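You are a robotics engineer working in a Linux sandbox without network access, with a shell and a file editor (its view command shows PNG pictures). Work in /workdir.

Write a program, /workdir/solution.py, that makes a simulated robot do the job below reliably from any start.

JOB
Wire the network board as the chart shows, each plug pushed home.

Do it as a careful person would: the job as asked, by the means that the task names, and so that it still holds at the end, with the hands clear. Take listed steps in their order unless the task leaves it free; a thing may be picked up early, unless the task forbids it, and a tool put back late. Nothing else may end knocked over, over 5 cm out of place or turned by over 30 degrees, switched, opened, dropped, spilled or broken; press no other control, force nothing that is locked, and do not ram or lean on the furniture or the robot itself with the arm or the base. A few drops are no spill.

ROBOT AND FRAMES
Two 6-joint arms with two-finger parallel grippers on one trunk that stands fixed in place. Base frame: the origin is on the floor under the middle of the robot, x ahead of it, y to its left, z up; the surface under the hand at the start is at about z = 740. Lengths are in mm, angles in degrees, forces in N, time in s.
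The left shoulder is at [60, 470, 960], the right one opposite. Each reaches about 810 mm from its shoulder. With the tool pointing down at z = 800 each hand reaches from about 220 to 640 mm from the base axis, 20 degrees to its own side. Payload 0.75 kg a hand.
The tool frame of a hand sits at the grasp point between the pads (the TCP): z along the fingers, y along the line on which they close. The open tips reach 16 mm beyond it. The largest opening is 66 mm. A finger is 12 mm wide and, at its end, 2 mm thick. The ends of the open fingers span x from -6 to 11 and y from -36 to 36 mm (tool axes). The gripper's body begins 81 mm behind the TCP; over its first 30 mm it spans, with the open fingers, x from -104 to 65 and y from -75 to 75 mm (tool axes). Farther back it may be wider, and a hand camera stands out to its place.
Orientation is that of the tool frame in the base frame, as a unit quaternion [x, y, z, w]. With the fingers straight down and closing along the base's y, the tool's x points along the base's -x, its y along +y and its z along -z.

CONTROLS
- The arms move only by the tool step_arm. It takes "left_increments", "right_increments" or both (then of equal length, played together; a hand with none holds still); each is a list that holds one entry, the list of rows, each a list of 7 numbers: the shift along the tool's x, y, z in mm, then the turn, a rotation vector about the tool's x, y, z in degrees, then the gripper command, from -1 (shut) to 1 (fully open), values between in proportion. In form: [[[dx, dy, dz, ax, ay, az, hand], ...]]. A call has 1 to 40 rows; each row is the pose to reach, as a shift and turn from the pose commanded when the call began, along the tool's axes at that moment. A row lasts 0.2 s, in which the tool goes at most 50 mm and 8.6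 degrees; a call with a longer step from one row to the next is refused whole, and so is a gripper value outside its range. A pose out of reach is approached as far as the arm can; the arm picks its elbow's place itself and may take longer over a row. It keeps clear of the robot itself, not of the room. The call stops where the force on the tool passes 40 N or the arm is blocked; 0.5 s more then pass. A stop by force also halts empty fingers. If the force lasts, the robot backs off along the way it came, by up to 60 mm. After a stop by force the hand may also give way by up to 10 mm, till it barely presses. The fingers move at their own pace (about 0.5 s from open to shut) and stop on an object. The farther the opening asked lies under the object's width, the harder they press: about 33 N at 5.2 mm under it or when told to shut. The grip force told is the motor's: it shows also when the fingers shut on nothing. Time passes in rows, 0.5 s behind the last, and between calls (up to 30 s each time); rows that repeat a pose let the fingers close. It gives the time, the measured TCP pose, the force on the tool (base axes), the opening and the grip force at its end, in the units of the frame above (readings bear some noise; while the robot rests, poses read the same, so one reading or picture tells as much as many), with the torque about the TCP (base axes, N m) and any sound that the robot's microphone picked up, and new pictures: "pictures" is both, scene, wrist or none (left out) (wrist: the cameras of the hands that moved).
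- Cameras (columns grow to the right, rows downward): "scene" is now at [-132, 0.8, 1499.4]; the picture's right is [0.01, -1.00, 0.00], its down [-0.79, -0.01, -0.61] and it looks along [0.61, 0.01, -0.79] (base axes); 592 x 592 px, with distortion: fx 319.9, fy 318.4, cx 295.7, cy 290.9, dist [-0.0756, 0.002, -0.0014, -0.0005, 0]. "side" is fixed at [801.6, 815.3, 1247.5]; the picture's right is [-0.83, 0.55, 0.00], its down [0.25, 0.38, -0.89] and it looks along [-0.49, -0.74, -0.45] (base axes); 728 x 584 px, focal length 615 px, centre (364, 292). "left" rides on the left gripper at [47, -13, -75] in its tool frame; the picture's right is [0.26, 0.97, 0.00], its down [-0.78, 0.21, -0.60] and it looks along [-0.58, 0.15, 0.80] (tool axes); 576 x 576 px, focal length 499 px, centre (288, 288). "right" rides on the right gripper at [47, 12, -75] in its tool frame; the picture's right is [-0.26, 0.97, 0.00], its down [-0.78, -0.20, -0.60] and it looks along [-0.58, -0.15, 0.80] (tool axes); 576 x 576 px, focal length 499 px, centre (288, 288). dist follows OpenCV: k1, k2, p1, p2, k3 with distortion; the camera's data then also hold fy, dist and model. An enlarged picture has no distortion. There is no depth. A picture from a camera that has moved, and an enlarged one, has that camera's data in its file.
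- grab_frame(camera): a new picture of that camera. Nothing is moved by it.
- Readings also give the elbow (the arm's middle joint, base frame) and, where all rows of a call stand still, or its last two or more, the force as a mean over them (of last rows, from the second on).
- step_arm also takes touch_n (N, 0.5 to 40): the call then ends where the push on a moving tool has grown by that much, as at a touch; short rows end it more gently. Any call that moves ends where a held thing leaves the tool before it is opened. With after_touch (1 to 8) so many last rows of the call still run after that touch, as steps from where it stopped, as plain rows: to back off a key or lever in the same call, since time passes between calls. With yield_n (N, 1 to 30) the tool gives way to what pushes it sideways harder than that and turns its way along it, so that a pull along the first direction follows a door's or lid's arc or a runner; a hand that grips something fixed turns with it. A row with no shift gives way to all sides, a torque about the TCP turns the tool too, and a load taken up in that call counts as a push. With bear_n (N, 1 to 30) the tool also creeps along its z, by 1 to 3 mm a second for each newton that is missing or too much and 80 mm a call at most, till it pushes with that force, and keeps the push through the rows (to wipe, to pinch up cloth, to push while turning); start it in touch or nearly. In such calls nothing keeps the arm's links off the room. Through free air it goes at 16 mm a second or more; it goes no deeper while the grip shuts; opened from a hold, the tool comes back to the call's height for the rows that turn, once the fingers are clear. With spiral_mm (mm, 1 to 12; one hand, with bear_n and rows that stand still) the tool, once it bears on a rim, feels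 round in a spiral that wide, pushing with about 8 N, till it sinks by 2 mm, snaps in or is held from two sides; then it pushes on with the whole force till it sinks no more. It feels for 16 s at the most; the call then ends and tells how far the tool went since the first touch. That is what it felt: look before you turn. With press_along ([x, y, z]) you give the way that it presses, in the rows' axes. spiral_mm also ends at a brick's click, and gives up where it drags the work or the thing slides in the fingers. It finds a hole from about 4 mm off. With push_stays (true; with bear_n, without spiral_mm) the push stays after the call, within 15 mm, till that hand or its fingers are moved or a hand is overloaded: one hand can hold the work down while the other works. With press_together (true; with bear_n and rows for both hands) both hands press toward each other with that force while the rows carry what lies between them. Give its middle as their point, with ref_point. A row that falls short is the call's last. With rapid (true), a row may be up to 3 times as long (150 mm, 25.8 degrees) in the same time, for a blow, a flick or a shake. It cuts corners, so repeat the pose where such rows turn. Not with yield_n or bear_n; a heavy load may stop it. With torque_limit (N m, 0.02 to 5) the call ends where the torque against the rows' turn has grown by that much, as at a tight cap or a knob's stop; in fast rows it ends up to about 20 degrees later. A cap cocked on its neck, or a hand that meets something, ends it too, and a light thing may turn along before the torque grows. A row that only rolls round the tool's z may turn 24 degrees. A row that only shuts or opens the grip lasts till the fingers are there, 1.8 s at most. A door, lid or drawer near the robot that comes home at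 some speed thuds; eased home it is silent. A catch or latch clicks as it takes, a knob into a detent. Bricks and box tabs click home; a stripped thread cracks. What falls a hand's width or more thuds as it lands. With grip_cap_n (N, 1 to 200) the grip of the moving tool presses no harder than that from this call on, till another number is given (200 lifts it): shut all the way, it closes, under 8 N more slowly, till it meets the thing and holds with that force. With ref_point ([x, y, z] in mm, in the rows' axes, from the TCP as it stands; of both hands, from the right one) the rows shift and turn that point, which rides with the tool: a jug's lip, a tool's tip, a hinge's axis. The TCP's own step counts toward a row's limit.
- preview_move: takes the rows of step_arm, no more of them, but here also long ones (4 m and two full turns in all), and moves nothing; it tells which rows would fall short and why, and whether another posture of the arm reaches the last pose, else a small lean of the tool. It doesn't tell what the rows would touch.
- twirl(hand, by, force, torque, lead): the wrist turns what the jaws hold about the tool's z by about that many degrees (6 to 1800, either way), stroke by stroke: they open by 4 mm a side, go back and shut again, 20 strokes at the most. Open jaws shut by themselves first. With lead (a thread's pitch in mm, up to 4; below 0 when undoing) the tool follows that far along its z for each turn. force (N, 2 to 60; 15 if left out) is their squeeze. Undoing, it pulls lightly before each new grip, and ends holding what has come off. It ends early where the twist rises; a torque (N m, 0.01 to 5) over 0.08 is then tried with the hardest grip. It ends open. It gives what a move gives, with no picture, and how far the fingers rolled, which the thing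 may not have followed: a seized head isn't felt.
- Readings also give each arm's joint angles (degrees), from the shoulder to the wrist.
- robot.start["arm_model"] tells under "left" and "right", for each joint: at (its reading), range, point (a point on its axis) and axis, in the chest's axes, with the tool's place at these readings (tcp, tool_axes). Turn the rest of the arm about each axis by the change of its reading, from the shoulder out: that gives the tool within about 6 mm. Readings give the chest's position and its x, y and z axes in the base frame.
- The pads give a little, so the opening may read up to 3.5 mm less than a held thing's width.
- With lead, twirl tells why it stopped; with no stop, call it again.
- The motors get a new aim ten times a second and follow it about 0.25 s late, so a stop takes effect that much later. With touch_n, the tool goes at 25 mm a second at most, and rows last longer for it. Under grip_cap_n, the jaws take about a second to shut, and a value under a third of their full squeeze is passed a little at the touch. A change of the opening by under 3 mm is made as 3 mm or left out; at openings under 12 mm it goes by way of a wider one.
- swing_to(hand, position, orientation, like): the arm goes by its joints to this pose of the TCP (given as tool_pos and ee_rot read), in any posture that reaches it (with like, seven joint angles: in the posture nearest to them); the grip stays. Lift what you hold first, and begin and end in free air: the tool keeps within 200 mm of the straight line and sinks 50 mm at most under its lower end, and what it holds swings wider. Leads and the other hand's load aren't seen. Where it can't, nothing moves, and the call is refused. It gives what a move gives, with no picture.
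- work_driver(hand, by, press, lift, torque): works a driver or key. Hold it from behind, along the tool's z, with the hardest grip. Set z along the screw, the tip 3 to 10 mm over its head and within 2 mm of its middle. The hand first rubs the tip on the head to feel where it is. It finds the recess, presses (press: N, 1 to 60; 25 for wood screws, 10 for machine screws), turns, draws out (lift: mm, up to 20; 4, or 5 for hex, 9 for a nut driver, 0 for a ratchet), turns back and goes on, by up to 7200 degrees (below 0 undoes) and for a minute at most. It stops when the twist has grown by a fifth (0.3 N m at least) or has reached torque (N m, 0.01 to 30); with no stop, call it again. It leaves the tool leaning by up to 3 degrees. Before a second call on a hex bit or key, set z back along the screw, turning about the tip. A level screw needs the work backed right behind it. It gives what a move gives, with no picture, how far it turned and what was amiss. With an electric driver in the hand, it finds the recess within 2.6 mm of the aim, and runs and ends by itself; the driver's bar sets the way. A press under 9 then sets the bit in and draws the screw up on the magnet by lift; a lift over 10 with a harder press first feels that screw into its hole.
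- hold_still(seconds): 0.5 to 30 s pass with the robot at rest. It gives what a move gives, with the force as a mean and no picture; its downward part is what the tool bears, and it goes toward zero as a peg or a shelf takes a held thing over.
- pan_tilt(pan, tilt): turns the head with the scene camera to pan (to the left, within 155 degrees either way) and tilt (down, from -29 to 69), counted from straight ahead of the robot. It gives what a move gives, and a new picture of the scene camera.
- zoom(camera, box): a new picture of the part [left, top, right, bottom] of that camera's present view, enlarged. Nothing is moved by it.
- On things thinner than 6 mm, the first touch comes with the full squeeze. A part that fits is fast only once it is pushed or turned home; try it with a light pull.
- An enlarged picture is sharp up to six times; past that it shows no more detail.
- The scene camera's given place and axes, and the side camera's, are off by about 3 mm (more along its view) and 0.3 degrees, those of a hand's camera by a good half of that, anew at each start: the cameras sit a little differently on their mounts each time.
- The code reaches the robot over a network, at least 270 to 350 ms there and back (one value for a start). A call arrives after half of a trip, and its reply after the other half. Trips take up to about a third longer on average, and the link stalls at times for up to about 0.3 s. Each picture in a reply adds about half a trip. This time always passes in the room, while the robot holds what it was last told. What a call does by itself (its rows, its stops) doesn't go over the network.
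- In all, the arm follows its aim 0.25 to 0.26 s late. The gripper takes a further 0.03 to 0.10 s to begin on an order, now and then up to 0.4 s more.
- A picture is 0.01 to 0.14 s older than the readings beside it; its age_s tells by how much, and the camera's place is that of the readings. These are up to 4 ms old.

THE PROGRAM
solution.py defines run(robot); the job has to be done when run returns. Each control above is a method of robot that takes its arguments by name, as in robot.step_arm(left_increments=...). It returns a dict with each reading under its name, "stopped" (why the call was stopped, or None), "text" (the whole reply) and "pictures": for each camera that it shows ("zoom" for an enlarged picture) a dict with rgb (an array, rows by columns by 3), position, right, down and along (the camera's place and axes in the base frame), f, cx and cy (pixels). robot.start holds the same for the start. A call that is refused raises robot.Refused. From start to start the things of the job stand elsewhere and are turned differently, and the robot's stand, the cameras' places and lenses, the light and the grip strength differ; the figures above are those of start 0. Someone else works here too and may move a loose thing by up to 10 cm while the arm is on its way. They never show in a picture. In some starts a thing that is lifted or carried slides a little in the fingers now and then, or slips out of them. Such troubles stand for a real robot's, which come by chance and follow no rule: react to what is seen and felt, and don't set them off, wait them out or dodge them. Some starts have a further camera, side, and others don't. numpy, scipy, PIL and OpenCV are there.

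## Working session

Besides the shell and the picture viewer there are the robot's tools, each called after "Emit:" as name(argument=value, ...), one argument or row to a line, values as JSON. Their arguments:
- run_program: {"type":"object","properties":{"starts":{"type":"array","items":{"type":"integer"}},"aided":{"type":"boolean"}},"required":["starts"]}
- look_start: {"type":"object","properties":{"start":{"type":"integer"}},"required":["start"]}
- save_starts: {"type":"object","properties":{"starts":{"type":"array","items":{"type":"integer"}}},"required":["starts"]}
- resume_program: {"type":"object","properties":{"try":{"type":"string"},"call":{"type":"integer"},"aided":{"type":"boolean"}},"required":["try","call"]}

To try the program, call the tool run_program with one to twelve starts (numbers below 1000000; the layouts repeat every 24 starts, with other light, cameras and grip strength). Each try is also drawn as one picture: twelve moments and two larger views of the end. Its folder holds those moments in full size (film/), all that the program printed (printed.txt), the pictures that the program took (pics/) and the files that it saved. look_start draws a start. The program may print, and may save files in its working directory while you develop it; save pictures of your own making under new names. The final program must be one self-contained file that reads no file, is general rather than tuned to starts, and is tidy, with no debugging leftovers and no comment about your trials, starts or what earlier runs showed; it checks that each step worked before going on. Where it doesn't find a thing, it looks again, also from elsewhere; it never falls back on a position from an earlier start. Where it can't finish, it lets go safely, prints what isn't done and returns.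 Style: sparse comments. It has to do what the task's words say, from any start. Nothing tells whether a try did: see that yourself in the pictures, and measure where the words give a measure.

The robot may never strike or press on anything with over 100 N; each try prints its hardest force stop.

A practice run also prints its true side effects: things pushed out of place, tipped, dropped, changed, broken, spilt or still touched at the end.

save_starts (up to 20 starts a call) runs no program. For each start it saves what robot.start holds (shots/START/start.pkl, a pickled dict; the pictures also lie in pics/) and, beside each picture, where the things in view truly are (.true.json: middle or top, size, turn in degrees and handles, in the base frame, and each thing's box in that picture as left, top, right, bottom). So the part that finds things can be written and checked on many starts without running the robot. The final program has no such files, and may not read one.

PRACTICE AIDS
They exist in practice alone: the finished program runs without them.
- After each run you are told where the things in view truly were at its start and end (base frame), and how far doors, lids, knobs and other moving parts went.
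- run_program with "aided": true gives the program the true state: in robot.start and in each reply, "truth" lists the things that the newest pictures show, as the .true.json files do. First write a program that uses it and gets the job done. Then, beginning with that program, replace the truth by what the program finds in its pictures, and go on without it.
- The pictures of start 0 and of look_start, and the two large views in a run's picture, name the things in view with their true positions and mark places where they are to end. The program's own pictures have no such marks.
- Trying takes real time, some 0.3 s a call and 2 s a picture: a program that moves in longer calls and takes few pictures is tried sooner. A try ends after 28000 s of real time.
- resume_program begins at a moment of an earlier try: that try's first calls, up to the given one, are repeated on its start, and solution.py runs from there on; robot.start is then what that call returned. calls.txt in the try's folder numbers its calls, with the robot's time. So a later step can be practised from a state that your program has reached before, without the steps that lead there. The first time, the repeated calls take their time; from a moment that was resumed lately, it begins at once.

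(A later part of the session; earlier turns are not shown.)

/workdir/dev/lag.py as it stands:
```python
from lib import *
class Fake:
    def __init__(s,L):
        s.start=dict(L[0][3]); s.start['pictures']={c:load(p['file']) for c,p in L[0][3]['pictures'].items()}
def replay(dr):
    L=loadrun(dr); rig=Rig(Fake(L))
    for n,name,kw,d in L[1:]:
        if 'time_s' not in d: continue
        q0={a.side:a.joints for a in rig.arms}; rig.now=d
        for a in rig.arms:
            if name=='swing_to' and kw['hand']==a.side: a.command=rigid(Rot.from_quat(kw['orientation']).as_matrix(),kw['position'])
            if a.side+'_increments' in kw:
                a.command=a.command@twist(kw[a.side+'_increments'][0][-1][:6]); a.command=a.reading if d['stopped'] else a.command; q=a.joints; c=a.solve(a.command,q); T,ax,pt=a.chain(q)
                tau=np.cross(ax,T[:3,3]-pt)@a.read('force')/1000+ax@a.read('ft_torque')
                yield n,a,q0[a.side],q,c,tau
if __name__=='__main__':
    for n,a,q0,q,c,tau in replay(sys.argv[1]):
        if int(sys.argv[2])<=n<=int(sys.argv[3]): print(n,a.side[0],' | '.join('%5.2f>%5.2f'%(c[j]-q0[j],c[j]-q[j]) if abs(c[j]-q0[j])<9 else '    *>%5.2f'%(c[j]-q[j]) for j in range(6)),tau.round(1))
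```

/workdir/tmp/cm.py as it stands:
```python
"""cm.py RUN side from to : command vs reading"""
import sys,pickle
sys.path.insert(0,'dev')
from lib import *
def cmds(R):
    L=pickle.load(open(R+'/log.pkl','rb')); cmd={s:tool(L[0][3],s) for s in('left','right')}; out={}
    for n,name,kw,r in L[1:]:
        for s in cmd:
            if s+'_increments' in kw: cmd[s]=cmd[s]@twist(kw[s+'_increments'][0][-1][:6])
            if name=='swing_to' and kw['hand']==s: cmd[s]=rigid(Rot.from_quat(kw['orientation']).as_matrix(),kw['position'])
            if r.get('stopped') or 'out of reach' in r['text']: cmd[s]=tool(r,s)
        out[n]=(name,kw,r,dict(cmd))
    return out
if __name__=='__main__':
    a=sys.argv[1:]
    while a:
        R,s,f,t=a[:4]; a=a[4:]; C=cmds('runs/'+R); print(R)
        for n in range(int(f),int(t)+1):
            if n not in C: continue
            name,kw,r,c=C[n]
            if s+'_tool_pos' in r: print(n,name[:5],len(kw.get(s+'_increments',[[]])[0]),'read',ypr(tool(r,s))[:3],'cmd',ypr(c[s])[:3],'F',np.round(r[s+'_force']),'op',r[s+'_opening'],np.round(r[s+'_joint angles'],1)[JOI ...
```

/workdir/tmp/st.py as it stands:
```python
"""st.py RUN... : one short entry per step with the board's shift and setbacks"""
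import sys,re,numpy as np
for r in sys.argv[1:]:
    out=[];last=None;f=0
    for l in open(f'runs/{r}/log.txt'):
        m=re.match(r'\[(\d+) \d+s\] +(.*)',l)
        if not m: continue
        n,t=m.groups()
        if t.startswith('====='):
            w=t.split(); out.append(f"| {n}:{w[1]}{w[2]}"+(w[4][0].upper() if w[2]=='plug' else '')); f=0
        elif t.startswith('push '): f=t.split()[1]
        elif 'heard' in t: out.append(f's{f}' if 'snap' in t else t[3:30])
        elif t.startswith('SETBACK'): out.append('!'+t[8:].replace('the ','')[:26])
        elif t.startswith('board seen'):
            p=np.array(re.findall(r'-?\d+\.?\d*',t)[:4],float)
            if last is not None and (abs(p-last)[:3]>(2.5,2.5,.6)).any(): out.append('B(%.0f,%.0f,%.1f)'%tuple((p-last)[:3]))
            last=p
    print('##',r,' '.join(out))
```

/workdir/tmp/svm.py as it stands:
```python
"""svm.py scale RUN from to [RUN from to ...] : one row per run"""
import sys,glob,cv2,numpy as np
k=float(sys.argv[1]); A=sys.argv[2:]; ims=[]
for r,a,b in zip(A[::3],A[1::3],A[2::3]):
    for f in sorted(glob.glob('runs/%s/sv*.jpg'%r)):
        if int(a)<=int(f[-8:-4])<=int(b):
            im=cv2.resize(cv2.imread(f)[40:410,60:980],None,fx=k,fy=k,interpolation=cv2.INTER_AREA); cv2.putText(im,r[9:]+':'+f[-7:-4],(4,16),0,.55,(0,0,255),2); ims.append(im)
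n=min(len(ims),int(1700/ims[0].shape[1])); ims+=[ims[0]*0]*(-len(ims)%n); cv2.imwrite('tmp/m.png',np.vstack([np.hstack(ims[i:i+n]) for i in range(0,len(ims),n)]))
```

Emit:
run_program(
  starts=[192,193,195,196,199,202,203,204,207,209,210,214],
)

```text
start 192: the program ran to its end; ended at 2118 s after 839 calls; force stops 0; side effects: none; picture: runs/029_start192/film.png
truly, at the start (base frame, mm): network board middle [573.0, 51.0, 815.0], turned -91.0 degrees; blue network lead middle [466.0, 281.0, 751.0]; network plug middle [435.0, 409.0, 747.0], turned 36.0 degrees; network plug middle [475.0, 414.0, 747.0], turned 30.0 degrees; yellow network lead middle [318.0, 265.0, 753.0]; network plug middle [348.0, 394.0, 747.0], turned 10.0 degrees; network plug middle [386.0, 380.0, 747.0], turned 1.0 degrees; green network lead middle [291.0, 258.0, 746.0]; network plug middle [242.0, 380.0, 748.0], turned 46.0 degrees; network plug middle [281.0, 391.0, 747.0], turned 49.0 degrees; black power lead middle [337.0, -278.0, 743.0]; power plug middle [323.0, -148.0, 745.0], turned 0.0 degrees; power plug middle [363.0, -148.0, 745.0], turned 0.0 degrees; black power lead middle [227.0, -236.0, 742.0]; power plug middle [229.0, -105.0, 745.0], turned -7.0 degrees; power plug middle [269.0, -110.0, 745.0], turned -7.0 degrees
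truly, at the end (base frame, mm): network board middle [573.0, 51.0, 815.0], turned -91.0 degrees; blue network lead middle [390.0, 235.0, 755.0]; network plug middle [496.0, 301.0, 774.0], turned -88.0 degrees; network plug middle [495.0, 229.0, 774.0], turned 89.0 degrees; yellow network lead middle [383.0, 17.0, 753.0]; network plug middle [492.0, -120.0, 774.0], turned 90.0 degrees; network plug middle [494.0, 146.0, 774.0], turned 92.0 degrees; green network lead middle [434.0, -69.0, 775.0]; network plug middle [494.0, 104.0, 774.0], turned 92.0 degrees; network plug middle [491.0, -236.0, 774.0], turned -93.0 degrees; black power lead middle [370.0, 86.0, 755.0]; power plug middle [492.0, 188.0, 774.0], turned -88.0 degrees; power plug middle [492.0, -8.0, 774.0], turned -87.0 degrees; black power lead middle [399.0, 183.0, 764.0]; power plug middle [494.0, 345.0, 774.0], turned -90.0 degrees; power plug middle [492.0, 34.0, 774.0], turned -93.0 degrees
trying again: the plug does not lie as it was seen
12 of 12 plugs are home

start 193: the program ran to its end; ended at 2188 s after 879 calls; force stops 0; side effects: none; picture: runs/029_start193/film.png
truly, at the start (base frame, mm): network board middle [591.0, 61.0, 815.0], turned -91.0 degrees; blue network lead middle [404.0, 162.0, 745.0]; network plug middle [411.0, 292.0, 748.0], turned -99.0 degrees; network plug middle [435.0, 291.0, 747.0], turned 13.0 degrees; yellow network lead middle [372.0, 247.0, 749.0]; network plug middle [343.0, 377.0, 747.0], turned 34.0 degrees; network plug middle [383.0, 381.0, 747.0], turned -17.0 degrees; green network lead middle [330.0, 208.0, 754.0]; network plug middle [244.0, 309.0, 748.0], turned 117.0 degrees; network plug middle [278.0, 329.0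, 747.0], turned 47.0 degrees; black power lead middle [337.0, -278.0, 743.0]; power plug middle [323.0, -148.0, 745.0], turned 0.0 degrees; power plug middle [363.0, -148.0, 745.0], turned 0.0 degrees; black power lead middle [258.0, -232.0, 743.0]; power plug middle [234.0, -104.0, 745.0], turned 4.0 degrees; power plug middle [274.0, -101.0, 745.0], turned 5.0 degrees
truly, at the end (base frame, mm): network board middle [592.0, 61.0, 815.0], turned -91.0 degrees; blue network lead middle [455.0, 192.0, 766.0]; network plug middle [517.0, 312.0, 774.0], turned -89.0 degrees; network plug middle [515.0, 239.0, 774.0], turned 91.0 degrees; yellow network lead middle [457.0, 12.0, 768.0]; network plug middle [514.0, 159.0, 774.0], turned 86.0 degrees; network plug middle [509.0, -108.0, 774.0], turned -93.0 degrees; green network lead middle [462.0, -45.0, 770.0]; network plug middle [513.0, 117.0, 773.0], turned 86.0 degrees; network plug middle [506.0, -225.0, 774.0], turned 86.0 degrees; black power lead middle [390.0, 99.0, 759.0]; power plug middle [514.0, 199.0, 774.0], turned -94.0 degrees; power plug middle [509.0, 3.0, 774.0], turned -93.0 degrees; black power lead middle [412.0, 196.0, 762.0]; power plug middle [517.0, 356.0, 774.0], turned -90.0 degrees; power plug middle [510.0, 45.0, 774.0], turned 91.0 degrees
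12 of 12 plugs are home

start 195: the program ran to its end; ended at 2655 s after 1038 calls; force stops 0; side effects: none; picture: runs/029_start195/film.png
truly, at the start (base frame, mm): network board middle [576.0, 62.0, 815.0], turned -87.0 degrees; blue network lead middle [429.0, 270.0, 751.0]; network plug middle [417.0, 402.0, 747.0], turned 28.0 degrees; network plug middle [457.0, 401.0, 747.0], turned 23.0 degrees; yellow network lead middle [311.0, 151.0, 746.0]; network plug middle [326.0, 283.0, 747.0], turned -42.0 degrees; network plug middle [364.0, 274.0, 747.0], turned 4.0 degrees; green network lead middle [261.0, 199.0, 749.0]; network plug middle [243.0, 330.0, 748.0], turned 31.0 degrees; network plug middle [283.0, 331.0, 747.0], turned 24.0 degrees; black power lead middle [345.0, -278.0, 744.0]; power plug middle [324.0, -148.0, 745.0], turned 1.0 degrees; power plug middle [364.0, -148.0, 745.0], turned 1.0 degrees; black power lead middle [318.0, -334.0, 743.0]; power plug middle [249.0, -223.0, 745.0], turned 25.0 degrees; power plug middle [286.0, -206.0, 745.0], turned 25.0 degrees
truly, at the end (base frame, mm): network board middle [576.0, 62.0, 815.0], turned -87.0 degrees; blue network lead middle [367.0, 246.0, 757.0]; network plug middle [484.0, 308.0, 774.0], turned -85.0 degrees; network plug middle [488.0, 236.0, 774.0], turned 92.0 degrees; yellow network lead middle [398.0, 28.0, 768.0]; network plug middle [505.0, -114.0, 774.0], turned 94.0 degrees; network plug middle [492.0, 153.0, 774.0], turned 95.0 degrees; green network lead middle [438.0, -66.0, 768.0]; network plug middle [494.0, 111.0, 774.0], turned 95.0 degrees; network plug middle [511.0, -230.0, 774.0], turned 92.0 degrees; black power lead middle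 [373.0, 81.0, 760.0]; power plug middle [488.0, 194.0, 774.0], turned -85.0 degrees; power plug middle [498.0, -1.0, 774.0], turned 2.0 degrees; black power lead middle [426.0, 197.0, 777.0]; power plug middle [496.0, 41.0, 774.0], turned 90.0 degrees; power plug middle [480.0, 351.0, 774.0], turned -86.0 degrees
trying again: the lead has caught on something
trying again: the fingers missed the cable
trying again: the lead has caught on something
trying again: the plug does not lie as it was seen
trying again: the plug does not lie as it was seen
trying again: the lead has caught on something
12 of 12 plugs are home

start 196: the program ran to its end; ended at 2325 s after 932 calls; force stops 0; side effects: none; picture: runs/029_start196/film.png
truly, at the start (base frame, mm): network board middle [584.0, -21.0, 815.0], turned -92.0 degrees; blue network lead middle [412.0, 175.0, 745.0]; network plug middle [392.0, 306.0, 747.0], turned -13.0 degrees; network plug middle [432.0, 306.0, 747.0], turned 22.0 degrees; yellow network lead middle [364.0, 257.0, 753.0]; network plug middle [333.0, 386.0, 747.0], turned 38.0 degrees; network plug middle [372.0, 391.0, 747.0], turned 17.0 degrees; green network lead middle [289.0, 228.0, 751.0]; network plug middle [246.0, 353.0, 748.0], turned 41.0 degrees; network plug middle [285.0, 361.0, 747.0], turned 33.0 degrees; black power lead middle [347.0, -276.0, 743.0]; power plug middle [324.0, -148.0, 745.0], turned 4.0 degrees; power plug middle [364.0, -145.0, 745.0], turned 4.0 degrees; black power lead middle [263.0, -236.0, 743.0]; power plug middle [245.0, -107.0, 745.0], turned 2.0 degrees; power plug middle [285.0, -106.0, 745.0], turned 2.0 degrees
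truly, at the end (base frame, mm): network board middle [584.0, -21.0, 815.0], turned -92.0 degrees; blue network lead middle [385.0, 183.0, 757.0]; network plug middle [514.0, 231.0, 774.0], turned -91.0 degrees; network plug middle [511.0, 158.0, 774.0], turned 89.0 degrees; yellow network lead middle [474.0, -37.0, 765.0]; network plug middle [498.0, -190.0, 774.0], turned 87.0 degrees; network plug middle [508.0, 76.0, 774.0], turned 90.0 degrees; green network lead middle [439.0, -143.0, 762.0]; network plug middle [507.0, 34.0, 774.0], turned 89.0 degrees; network plug middle [494.0, -307.0, 774.0], turned 89.0 degrees; black power lead middle [385.0, 35.0, 754.0]; power plug middle [507.0, 117.0, 774.0], turned -85.0 degrees; power plug middle [501.0, -78.0, 774.0], turned -87.0 degrees; black power lead middle [405.0, 119.0, 764.0]; power plug middle [513.0, 274.0, 774.0], turned -92.0 degrees; power plug middle [503.0, -36.0, 774.0], turned -96.0 degrees
trying again: the other hand missed the plug's nose
trying again: the fingers do not hold the plug's body
12 of 12 plugs are home

start 199: the program ran to its end; ended at 2182 s after 858 calls; force stops 0; side effects: none; picture: runs/029_start199/film.png
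truly, at the start (base frame, mm): network board middle [580.0, -76.0, 815.0], turned -89.0 degrees; blue network lead middle [400.0, 241.0, 745.0]; network plug middle [404.0, 374.0, 747.0], turned -15.0 degrees; network plug middle [443.0, 368.0, 747.0], turned 9.0 degrees; yellow network lead middle [393.0, 120.0, 750.0]; network plug middle [331.0, 237.0, 748.0], turned 50.0 degrees; network plug middle [367.0, 251.0, 748.0], turned 21.0 degrees; green network lead middle [232.0, 184.0, 751.0]; network plug middle [252.0, 315.0, 747.0], turned 14.0 degrees; network plug middle [290.0, 304.0, 747.0], turned 7.0 degrees; black power lead middle [337.0, -328.0, 743.0]; power plug middle [323.0, -198.0, 745.0], turned 0.0 degrees; power plug middle [363.0, -198.0, 745.0], turned 0.0 degrees; black power lead middle [270.0, -224.0, 743.0]; power plug middle [233.0, -99.0, 745.0], turned 10.0 degrees; power plug middle [273.0, -92.0, 745.0], turned 10.0 degrees
truly, at the end (base frame, mm): network board middle [580.0, -76.0, 815.0], turned -89.0 degrees; blue network lead middle [369.0, 130.0, 761.0]; network plug middle [497.0, 173.0, 774.0], turned -89.0 degrees; network plug middle [498.0, 100.0, 774.0], turned 92.0 degrees; yellow network lead middle [444.0, -154.0, 765.0]; network plug middle [504.0, -249.0, 774.0], turned 89.0 degrees; network plug middle [500.0, 17.0, 774.0], turned 93.0 degrees; green network lead middle [408.0, -201.0, 759.0]; network plug middle [505.0, -365.0, 774.0], turned 88.0 degrees; network plug middle [500.0, -25.0, 774.0], turned 93.0 degrees; black power lead middle [376.0, -38.0, 753.0]; power plug middle [499.0, -137.0, 774.0], turned -85.0 degrees; black power lead middle [393.0, 58.0, 764.0]; power plug middle [495.0, 215.0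, 774.0], turned -88.0 degrees; power plug middle [499.0, -95.0, 774.0], turned -89.0 degrees; black power lead middle [385.0, -246.0, 757.0]
trying again: the plug does not lie as it was seen
trying again: stopped in row 5 (right hand): the held thing left the tool; the commanded pose is now the measured one
12 of 12 plugs are home

start 202: the program ran to its end; ended at 2182 s after 876 calls; force stops 0; side effects: none; picture: runs/029_start202/film.png
truly, at the start (base frame, mm): network board middle [573.0, 53.0, 815.0], turned -95.0 degrees; blue network lead middle [448.0, 267.0, 751.0]; network plug middle [400.0, 389.0, 747.0], turned 44.0 degrees; network plug middle [438.0, 400.0, 747.0], turned 39.0 degrees; yellow network lead middle [349.0, 192.0, 750.0]; network plug middle [330.0, 324.0, 747.0], turned 28.0 degrees; network plug middle [370.0, 323.0, 747.0], turned 21.0 degrees; green network lead middle [247.0, 271.0, 751.0]; network plug middle [267.0, 402.0, 748.0], turned 14.0 degrees; network plug middle [305.0, 391.0, 747.0], turned 7.0 degrees; black power lead middle [333.0, -303.0, 744.0]; power plug middle [324.0, -173.0, 745.0], turned 0.0 degrees; power plug middle [363.0, -174.0, 745.0], turned -1.0 degrees; black power lead middle [337.0, -288.0, 743.0]; power plug middle [249.0, -192.0, 745.0], turned 37.0 degrees; power plug middle [281.0, -168.0, 745.0], turned 36.0 degrees
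truly, at the end (base frame, mm): network board middle [573.0, 53.0, 815.0], turned -95.0 degrees; blue network lead middle [385.0, 273.0, 763.0]; network plug middle [513.0, 309.0, 774.0], turned -93.0 degrees; network plug middle [508.0, 236.0, 774.0], turned 85.0 degrees; yellow network lead middle [386.0, 15.0, 756.0]; network plug middle [479.0, -112.0, 774.0], turned 85.0 degrees; network plug middle [501.0, 154.0, 774.0], turned 88.0 degrees; green network lead middle [435.0, -67.0, 760.0]; network plug middle [497.0, 112.0, 774.0], turned 88.0 degrees; network plug middle [471.0, -229.0, 774.0], turned 88.0 degrees; black power lead middle [374.0, 102.0, 756.0]; power plug middle [503.0, 195.0, 774.0], turned -93.0 degrees; power plug middle [488.0, 0.0, 774.0], turned -92.0 degrees; black power lead middle [427.0, 201.0, 775.0]; power plug middle [515.0, 352.0, 774.0], turned 86.0 degrees; power plug middle [491.0, 42.0, 774.0], turned 86.0 degrees
12 of 12 plugs are home

start 203: the program ran to its end; ended at 2375 s after 923 calls; force stops 0; side effects: none; picture: runs/029_start203/film.png
truly, at the start (base frame, mm): network board middle [575.0, -58.0, 815.0], turned -89.0 degrees; blue network lead middle [418.0, 209.0, 744.0]; network plug middle [452.0, 337.0, 747.0], turned -47.0 degrees; network plug middle [489.0, 322.0, 747.0], turned -3.0 degrees; yellow network lead middle [376.0, 212.0, 750.0]; network plug middle [349.0, 342.0, 747.0], turned 36.0 degrees; network plug middle [389.0, 345.0, 747.0], turned 10.0 degrees; green network lead middle [257.0, 209.0, 751.0]; network plug middle [246.0, 341.0, 747.0], turned 27.0 degrees; network plug middle [286.0, 339.0, 747.0], turned 20.0 degrees; black power lead middle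 [339.0, -327.0, 743.0]; power plug middle [324.0, -196.0, 745.0], turned 0.0 degrees; power plug middle [364.0, -196.0, 745.0], turned 0.0 degrees; black power lead middle [334.0, -344.0, 744.0]; power plug middle [251.0, -244.0, 745.0], turned 33.0 degrees; power plug middle [285.0, -222.0, 745.0], turned 33.0 degrees
truly, at the end (base frame, mm): network board middle [573.0, -58.0, 815.0], turned -89.0 degrees; blue network lead middle [394.0, 208.0, 766.0]; network plug middle [491.0, 119.0, 774.0], turned 90.0 degrees; network plug middle [490.0, 190.0, 774.0], turned 93.0 degrees; yellow network lead middle [381.0, -94.0, 756.0]; network plug middle [494.0, -230.0, 774.0], turned 88.0 degrees; network plug middle [492.0, 35.0, 774.0], turned 93.0 degrees; green network lead middle [409.0, -178.0, 767.0]; network plug middle [492.0, -7.0, 774.0], turned 93.0 degrees; network plug middle [497.0, -347.0, 774.0], turned 88.0 degrees; black power lead middle [372.0, -37.0, 754.0]; power plug middle [490.0, 77.0, 774.0], turned -87.0 degrees; power plug middle [492.0, -119.0, 774.0], turned -83.0 degrees; black power lead middle [413.0, 101.0, 767.0]; power plug middle [492.0, -77.0, 774.0], turned -90.0 degrees; power plug middle [487.0, 234.0, 774.0], turned 95.0 degrees
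trying again: the plug is not where it was seen
trying again: the lead has caught on something
trying again: the fingers missed the cable
trying again: the plug does not lie as it was seen
trying again: the lead has caught on something
12 of 12 plugs are home

start 204: the program ran to its end; ended at 2229 s after 828 calls; force stops 0; side effects: none; picture: runs/029_start204/film.png
truly, at the start (base frame, mm): network board middle [522.0, -47.0, 815.0], turned -95.0 degrees; blue network lead middle [414.0, 222.0, 751.0]; network plug middle [395.0, 353.0, 747.0], turned 31.0 degrees; network plug middle [435.0, 354.0, 747.0], turned 27.0 degrees; yellow network lead middle [322.0, 222.0, 746.0]; network plug middle [286.0, 349.0, 747.0], turned 39.0 degrees; network plug middle [326.0, 355.0, 747.0], turned 25.0 degrees; green network lead middle [287.0, 166.0, 751.0]; network plug middle [206.0, 272.0, 748.0], turned 109.0 degrees; network plug middle [242.0, 290.0, 747.0], turned 40.0 degrees; black power lead middle [283.0, -328.0, 744.0]; power plug middle [267.0, -199.0, 745.0], turned 6.0 degrees; power plug middle [314.0, -198.0, 745.0], turned 1.0 degrees; black power lead middle [283.0, -242.0, 743.0]; power plug middle [197.0, -142.0, 745.0], turned 33.0 degrees; power plug middle [231.0, -120.0, 745.0], turned 34.0 degrees
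truly, at the end (base frame, mm): network board middle [522.0, -47.0, 815.0], turned -95.0 degrees; blue network lead middle [383.0, 137.0, 760.0]; network plug middle [465.0, 210.0, 774.0], turned 84.0 degrees; network plug middle [458.0, 136.0, 774.0], turned 86.0 degrees; yellow network lead middle [327.0, -63.0, 761.0]; network plug middle [428.0, -210.0, 774.0], turned 83.0 degrees; network plug middle [451.0, 54.0, 774.0], turned 87.0 degrees; green network lead middle [364.0, -151.0, 769.0]; network plug middle [447.0, 12.0, 774.0], turned 87.0 degrees; network plug middle [418.0, -327.0, 774.0], turned 83.0 degrees; black power lead middle [331.0, -23.0, 764.0]; power plug middle [453.0, 96.0, 774.0], turned -88.0 degrees; power plug middle [436.0, -99.0, 774.0], turned -94.0 degrees; black power lead middle [351.0, 101.0, 761.0]; power plug middle [466.0, 252.0, 774.0], turned -94.0 degrees; power plug middle [440.0, -57.0, 774.0], turned 89.0 degrees
12 of 12 plugs are home

start 207: the program ran to its end; ended at 2292 s after 902 calls; force stops 0; side effects: none; picture: runs/029_start207/film.png
truly, at the start (base frame, mm): network board middle [584.0, -40.0, 815.0], turned -92.0 degrees; blue network lead middle [388.0, 254.0, 745.0]; network plug middle [412.0, 384.0, 747.0], turned -44.0 degrees; network plug middle [450.0, 372.0, 747.0], turned 2.0 degrees; yellow network lead middle [342.0, 271.0, 746.0]; network plug middle [327.0, 403.0, 747.0], turned -25.0 degrees; network plug middle [367.0, 402.0, 747.0], turned 4.0 degrees; green network lead middle [297.0, 246.0, 750.0]; network plug middle [245.0, 368.0, 747.0], turned 44.0 degrees; network plug middle [283.0, 379.0, 747.0], turned 36.0 degrees; black power lead middle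 [335.0, -276.0, 743.0]; power plug middle [324.0, -146.0, 745.0], turned -2.0 degrees; power plug middle [364.0, -147.0, 745.0], turned -1.0 degrees; black power lead middle [243.0, -360.0, 743.0]; power plug middle [264.0, -231.0, 745.0], turned -15.0 degrees; power plug middle [302.0, -242.0, 745.0], turned -15.0 degrees
truly, at the end (base frame, mm): network board middle [550.0, 17.0, 815.0], turned -95.0 degrees; blue network lead middle [418.0, 189.0, 773.0]; network plug middle [492.0, 273.0, 774.0], turned -93.0 degrees; network plug middle [485.0, 202.0, 774.0], turned 82.0 degrees; yellow network lead middle [385.0, 24.0, 772.0]; network plug middle [456.0, -147.0, 774.0], turned -95.0 degrees; network plug middle [478.0, 120.0, 774.0], turned 83.0 degrees; green network lead middle [410.0, -97.0, 758.0]; network plug middle [475.0, 76.0, 774.0], turned -93.0 degrees; network plug middle [446.0, -263.0, 774.0], turned 83.0 degrees; black power lead middle [351.0, 70.0, 753.0]; power plug middle [481.0, 160.0, 774.0], turned -93.0 degrees; power plug middle [463.0, -35.0, 774.0], turned -93.0 degrees; black power lead middle [379.0, 159.0, 758.0]; power plug middle [494.0, 316.0, 774.0], turned -94.0 degrees; power plug middle [468.0, 7.0, 774.0], turned -94.0 degrees
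trying again: the fingers do not hold the plug's body
12 of 12 plugs are home

start 209: the program ran to its end; ended at 1983 s after 786 calls; force stops 0; side effects: none; picture: runs/029_start209/film.png
truly, at the start (base frame, mm): network board middle [584.0, -7.0, 815.0], turned -94.0 degrees; blue network lead middle [432.0, 281.0, 751.0]; network plug middle [447.0, 412.0, 747.0], turned 16.0 degrees; network plug middle [486.0, 403.0, 747.0], turned 11.0 degrees; yellow network lead middle [335.0, 272.0, 747.0]; network plug middle [340.0, 404.0, 748.0], turned 20.0 degrees; network plug middle [379.0, 397.0, 747.0], turned 8.0 degrees; green network lead middle [290.0, 270.0, 755.0]; network plug middle [258.0, 398.0, 747.0], turned 37.0 degrees; network plug middle [298.0, 403.0, 747.0], turned 15.0 degrees; black power lead middle [346.0, -278.0, 744.0]; power plug middle [324.0, -148.0, 745.0], turned 0.0 degrees; power plug middle [364.0, -148.0, 745.0], turned 1.0 degrees; black power lead middle [266.0, -237.0, 743.0]; power plug middle [253.0, -108.0, 745.0], turned 0.0 degrees; power plug middle [293.0, -107.0, 745.0], turned 0.0 degrees
truly, at the end (base frame, mm): network board middle [584.0, -7.0, 815.0], turned -94.0 degrees; blue network lead middle [398.0, 208.0, 760.0]; network plug middle [521.0, 247.0, 774.0], turned -92.0 degrees; network plug middle [515.0, 175.0, 774.0], turned 86.0 degrees; yellow network lead middle [389.0, -28.0, 761.0]; network plug middle [494.0, -173.0, 774.0], turned 86.0 degrees; network plug middle [511.0, 93.0, 774.0], turned 89.0 degrees; green network lead middle [422.0, -120.0, 765.0]; network plug middle [508.0, 51.0, 774.0], turned 87.0 degrees; network plug middle [486.0, -290.0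, 774.0], turned 86.0 degrees; black power lead middle [384.0, 36.0, 755.0]; power plug middle [512.0, 134.0, 774.0], turned -91.0 degrees; power plug middle [500.0, -61.0, 774.0], turned -77.0 degrees; black power lead middle [410.0, 137.0, 764.0]; power plug middle [522.0, 291.0, 774.0], turned -92.0 degrees; power plug middle [502.0, -20.0, 774.0], turned -107.0 degrees
12 of 12 plugs are home

start 210: the program ran to its end; ended at 3015 s after 1173 calls; force stops 0; side effects: none; picture: runs/029_start210/film.png
truly, at the start (base frame, mm): network board middle [587.0, 27.0, 815.0], turned -90.0 degrees; blue network lead middle [400.0, 294.0, 745.0]; network plug middle [435.0, 422.0, 747.0], turned -41.0 degrees; network plug middle [472.0, 405.0, 747.0], turned 1.0 degrees; yellow network lead middle [336.0, 247.0, 747.0]; network plug middle [330.0, 379.0, 748.0], turned 25.0 degrees; network plug middle [370.0, 376.0, 747.0], turned 13.0 degrees; green network lead middle [292.0, 242.0, 754.0]; network plug middle [250.0, 368.0, 747.0], turned 42.0 degrees; network plug middle [289.0, 375.0, 747.0], turned 22.0 degrees; black power lead middle [340.0, -278.0, 743.0]; power plug middle [324.0, -148.0, 745.0], turned 1.0 degrees; power plug middle [364.0, -148.0, 745.0], turned 1.0 degrees; black power lead middle [285.0, -252.0, 743.0]; power plug middle [249.0, -127.0, 745.0], turned 11.0 degrees; power plug middle [289.0, -120.0, 745.0], turned 12.0 degrees
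truly, at the end (base frame, mm): network board middle [587.0, 27.0, 815.0], turned -90.0 degrees; blue network lead middle [468.0, 198.0, 759.0]; network plug middle [507.0, 276.0, 774.0], turned 91.0 degrees; network plug middle [508.0, 204.0, 774.0], turned 90.0 degrees; yellow network lead middle [432.0, 30.0, 758.0]; network plug middle [509.0, -145.0, 774.0], turned 88.0 degrees; network plug middle [507.0, 122.0, 774.0], turned 88.0 degrees; green network lead middle [483.0, -103.0, 768.0]; network plug middle [508.0, 79.0, 774.0], turned 92.0 degrees; network plug middle [509.0, -263.0, 774.0], turned -88.0 degrees; black power lead middle [394.0, 30.0, 761.0]; power plug middle [506.0, 163.0, 775.0], turned -97.0 degrees; power plug middle [507.0, -33.0, 774.0], turned -84.0 degrees; black power lead middle [430.0, 144.0, 754.0]; power plug middle [505.0, 319.0, 774.0], turned -89.0 degrees; power plug middle [507.0, 9.0, 774.0], turned -89.0 degrees
trying again: the lead has caught on something
trying again: the lead has caught on something
trying again: the fingers missed the cable
trying again: the plug does not lie as it was seen
trying again: the socket is not seen
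trying again: the fingers do not hold the plug's body
12 of 12 plugs are home

start 214: the program ran to its end; ended at 2153 s after 880 calls; force stops 0; side effects: none; picture: runs/029_start214/film.png
truly, at the start (base frame, mm): network board middle [631.0, 67.0, 815.0], turned -92.0 degrees; blue network lead middle [462.0, 277.0, 744.0]; network plug middle [478.0, 409.0, 747.0], turned 10.0 degrees; network plug middle [517.0, 398.0, 747.0], turned 5.0 degrees; yellow network lead middle [379.0, 281.0, 749.0]; network plug middle [389.0, 414.0, 747.0], turned -19.0 degrees; network plug middle [428.0, 405.0, 747.0], turned 9.0 degrees; green network lead middle [371.0, 245.0, 756.0]; network plug middle [305.0, 359.0, 747.0], turned 50.0 degrees; network plug middle [342.0, 375.0, 748.0], turned 78.0 degrees; black power lead middle [387.0, -278.0, 743.0]; power plug middle [373.0, -148.0, 745.0], turned 0.0 degrees; power plug middle [413.0, -148.0, 745.0], turned 0.0 degrees; black power lead middle [358.0, -137.0, 743.0]; power plug middle [304.0, -18.0, 745.0], turned 19.0 degrees; power plug middle [342.0, -5.0, 745.0], turned 19.0 degrees
truly, at the end (base frame, mm): network board middle [631.0, 67.0, 815.0], turned -92.0 degrees; blue network lead middle [438.0, 268.0, 754.0]; network plug middle [562.0, 320.0, 774.0], turned -91.0 degrees; network plug middle [559.0, 247.0, 774.0], turned 87.0 degrees; yellow network lead middle [442.0, 34.0, 760.0]; network plug middle [544.0, -101.0, 774.0], turned 87.0 degrees; network plug middle [555.0, 165.0, 774.0], turned 90.0 degrees; green network lead middle [487.0, -56.0, 764.0]; network plug middle [553.0, 123.0, 774.0], turned 90.0 degrees; network plug middle [540.0, -219.0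, 774.0], turned 88.0 degrees; black power lead middle [441.0, 106.0, 755.0]; power plug middle [555.0, 206.0, 774.0], turned -91.0 degrees; power plug middle [547.0, 10.0, 774.0], turned 84.0 degrees; black power lead middle [452.0, 208.0, 761.0]; power plug middle [562.0, 363.0, 774.0], turned -91.0 degrees; power plug middle [549.0, 53.0, 774.0], turned -93.0 degrees
12 of 12 plugs are home
```

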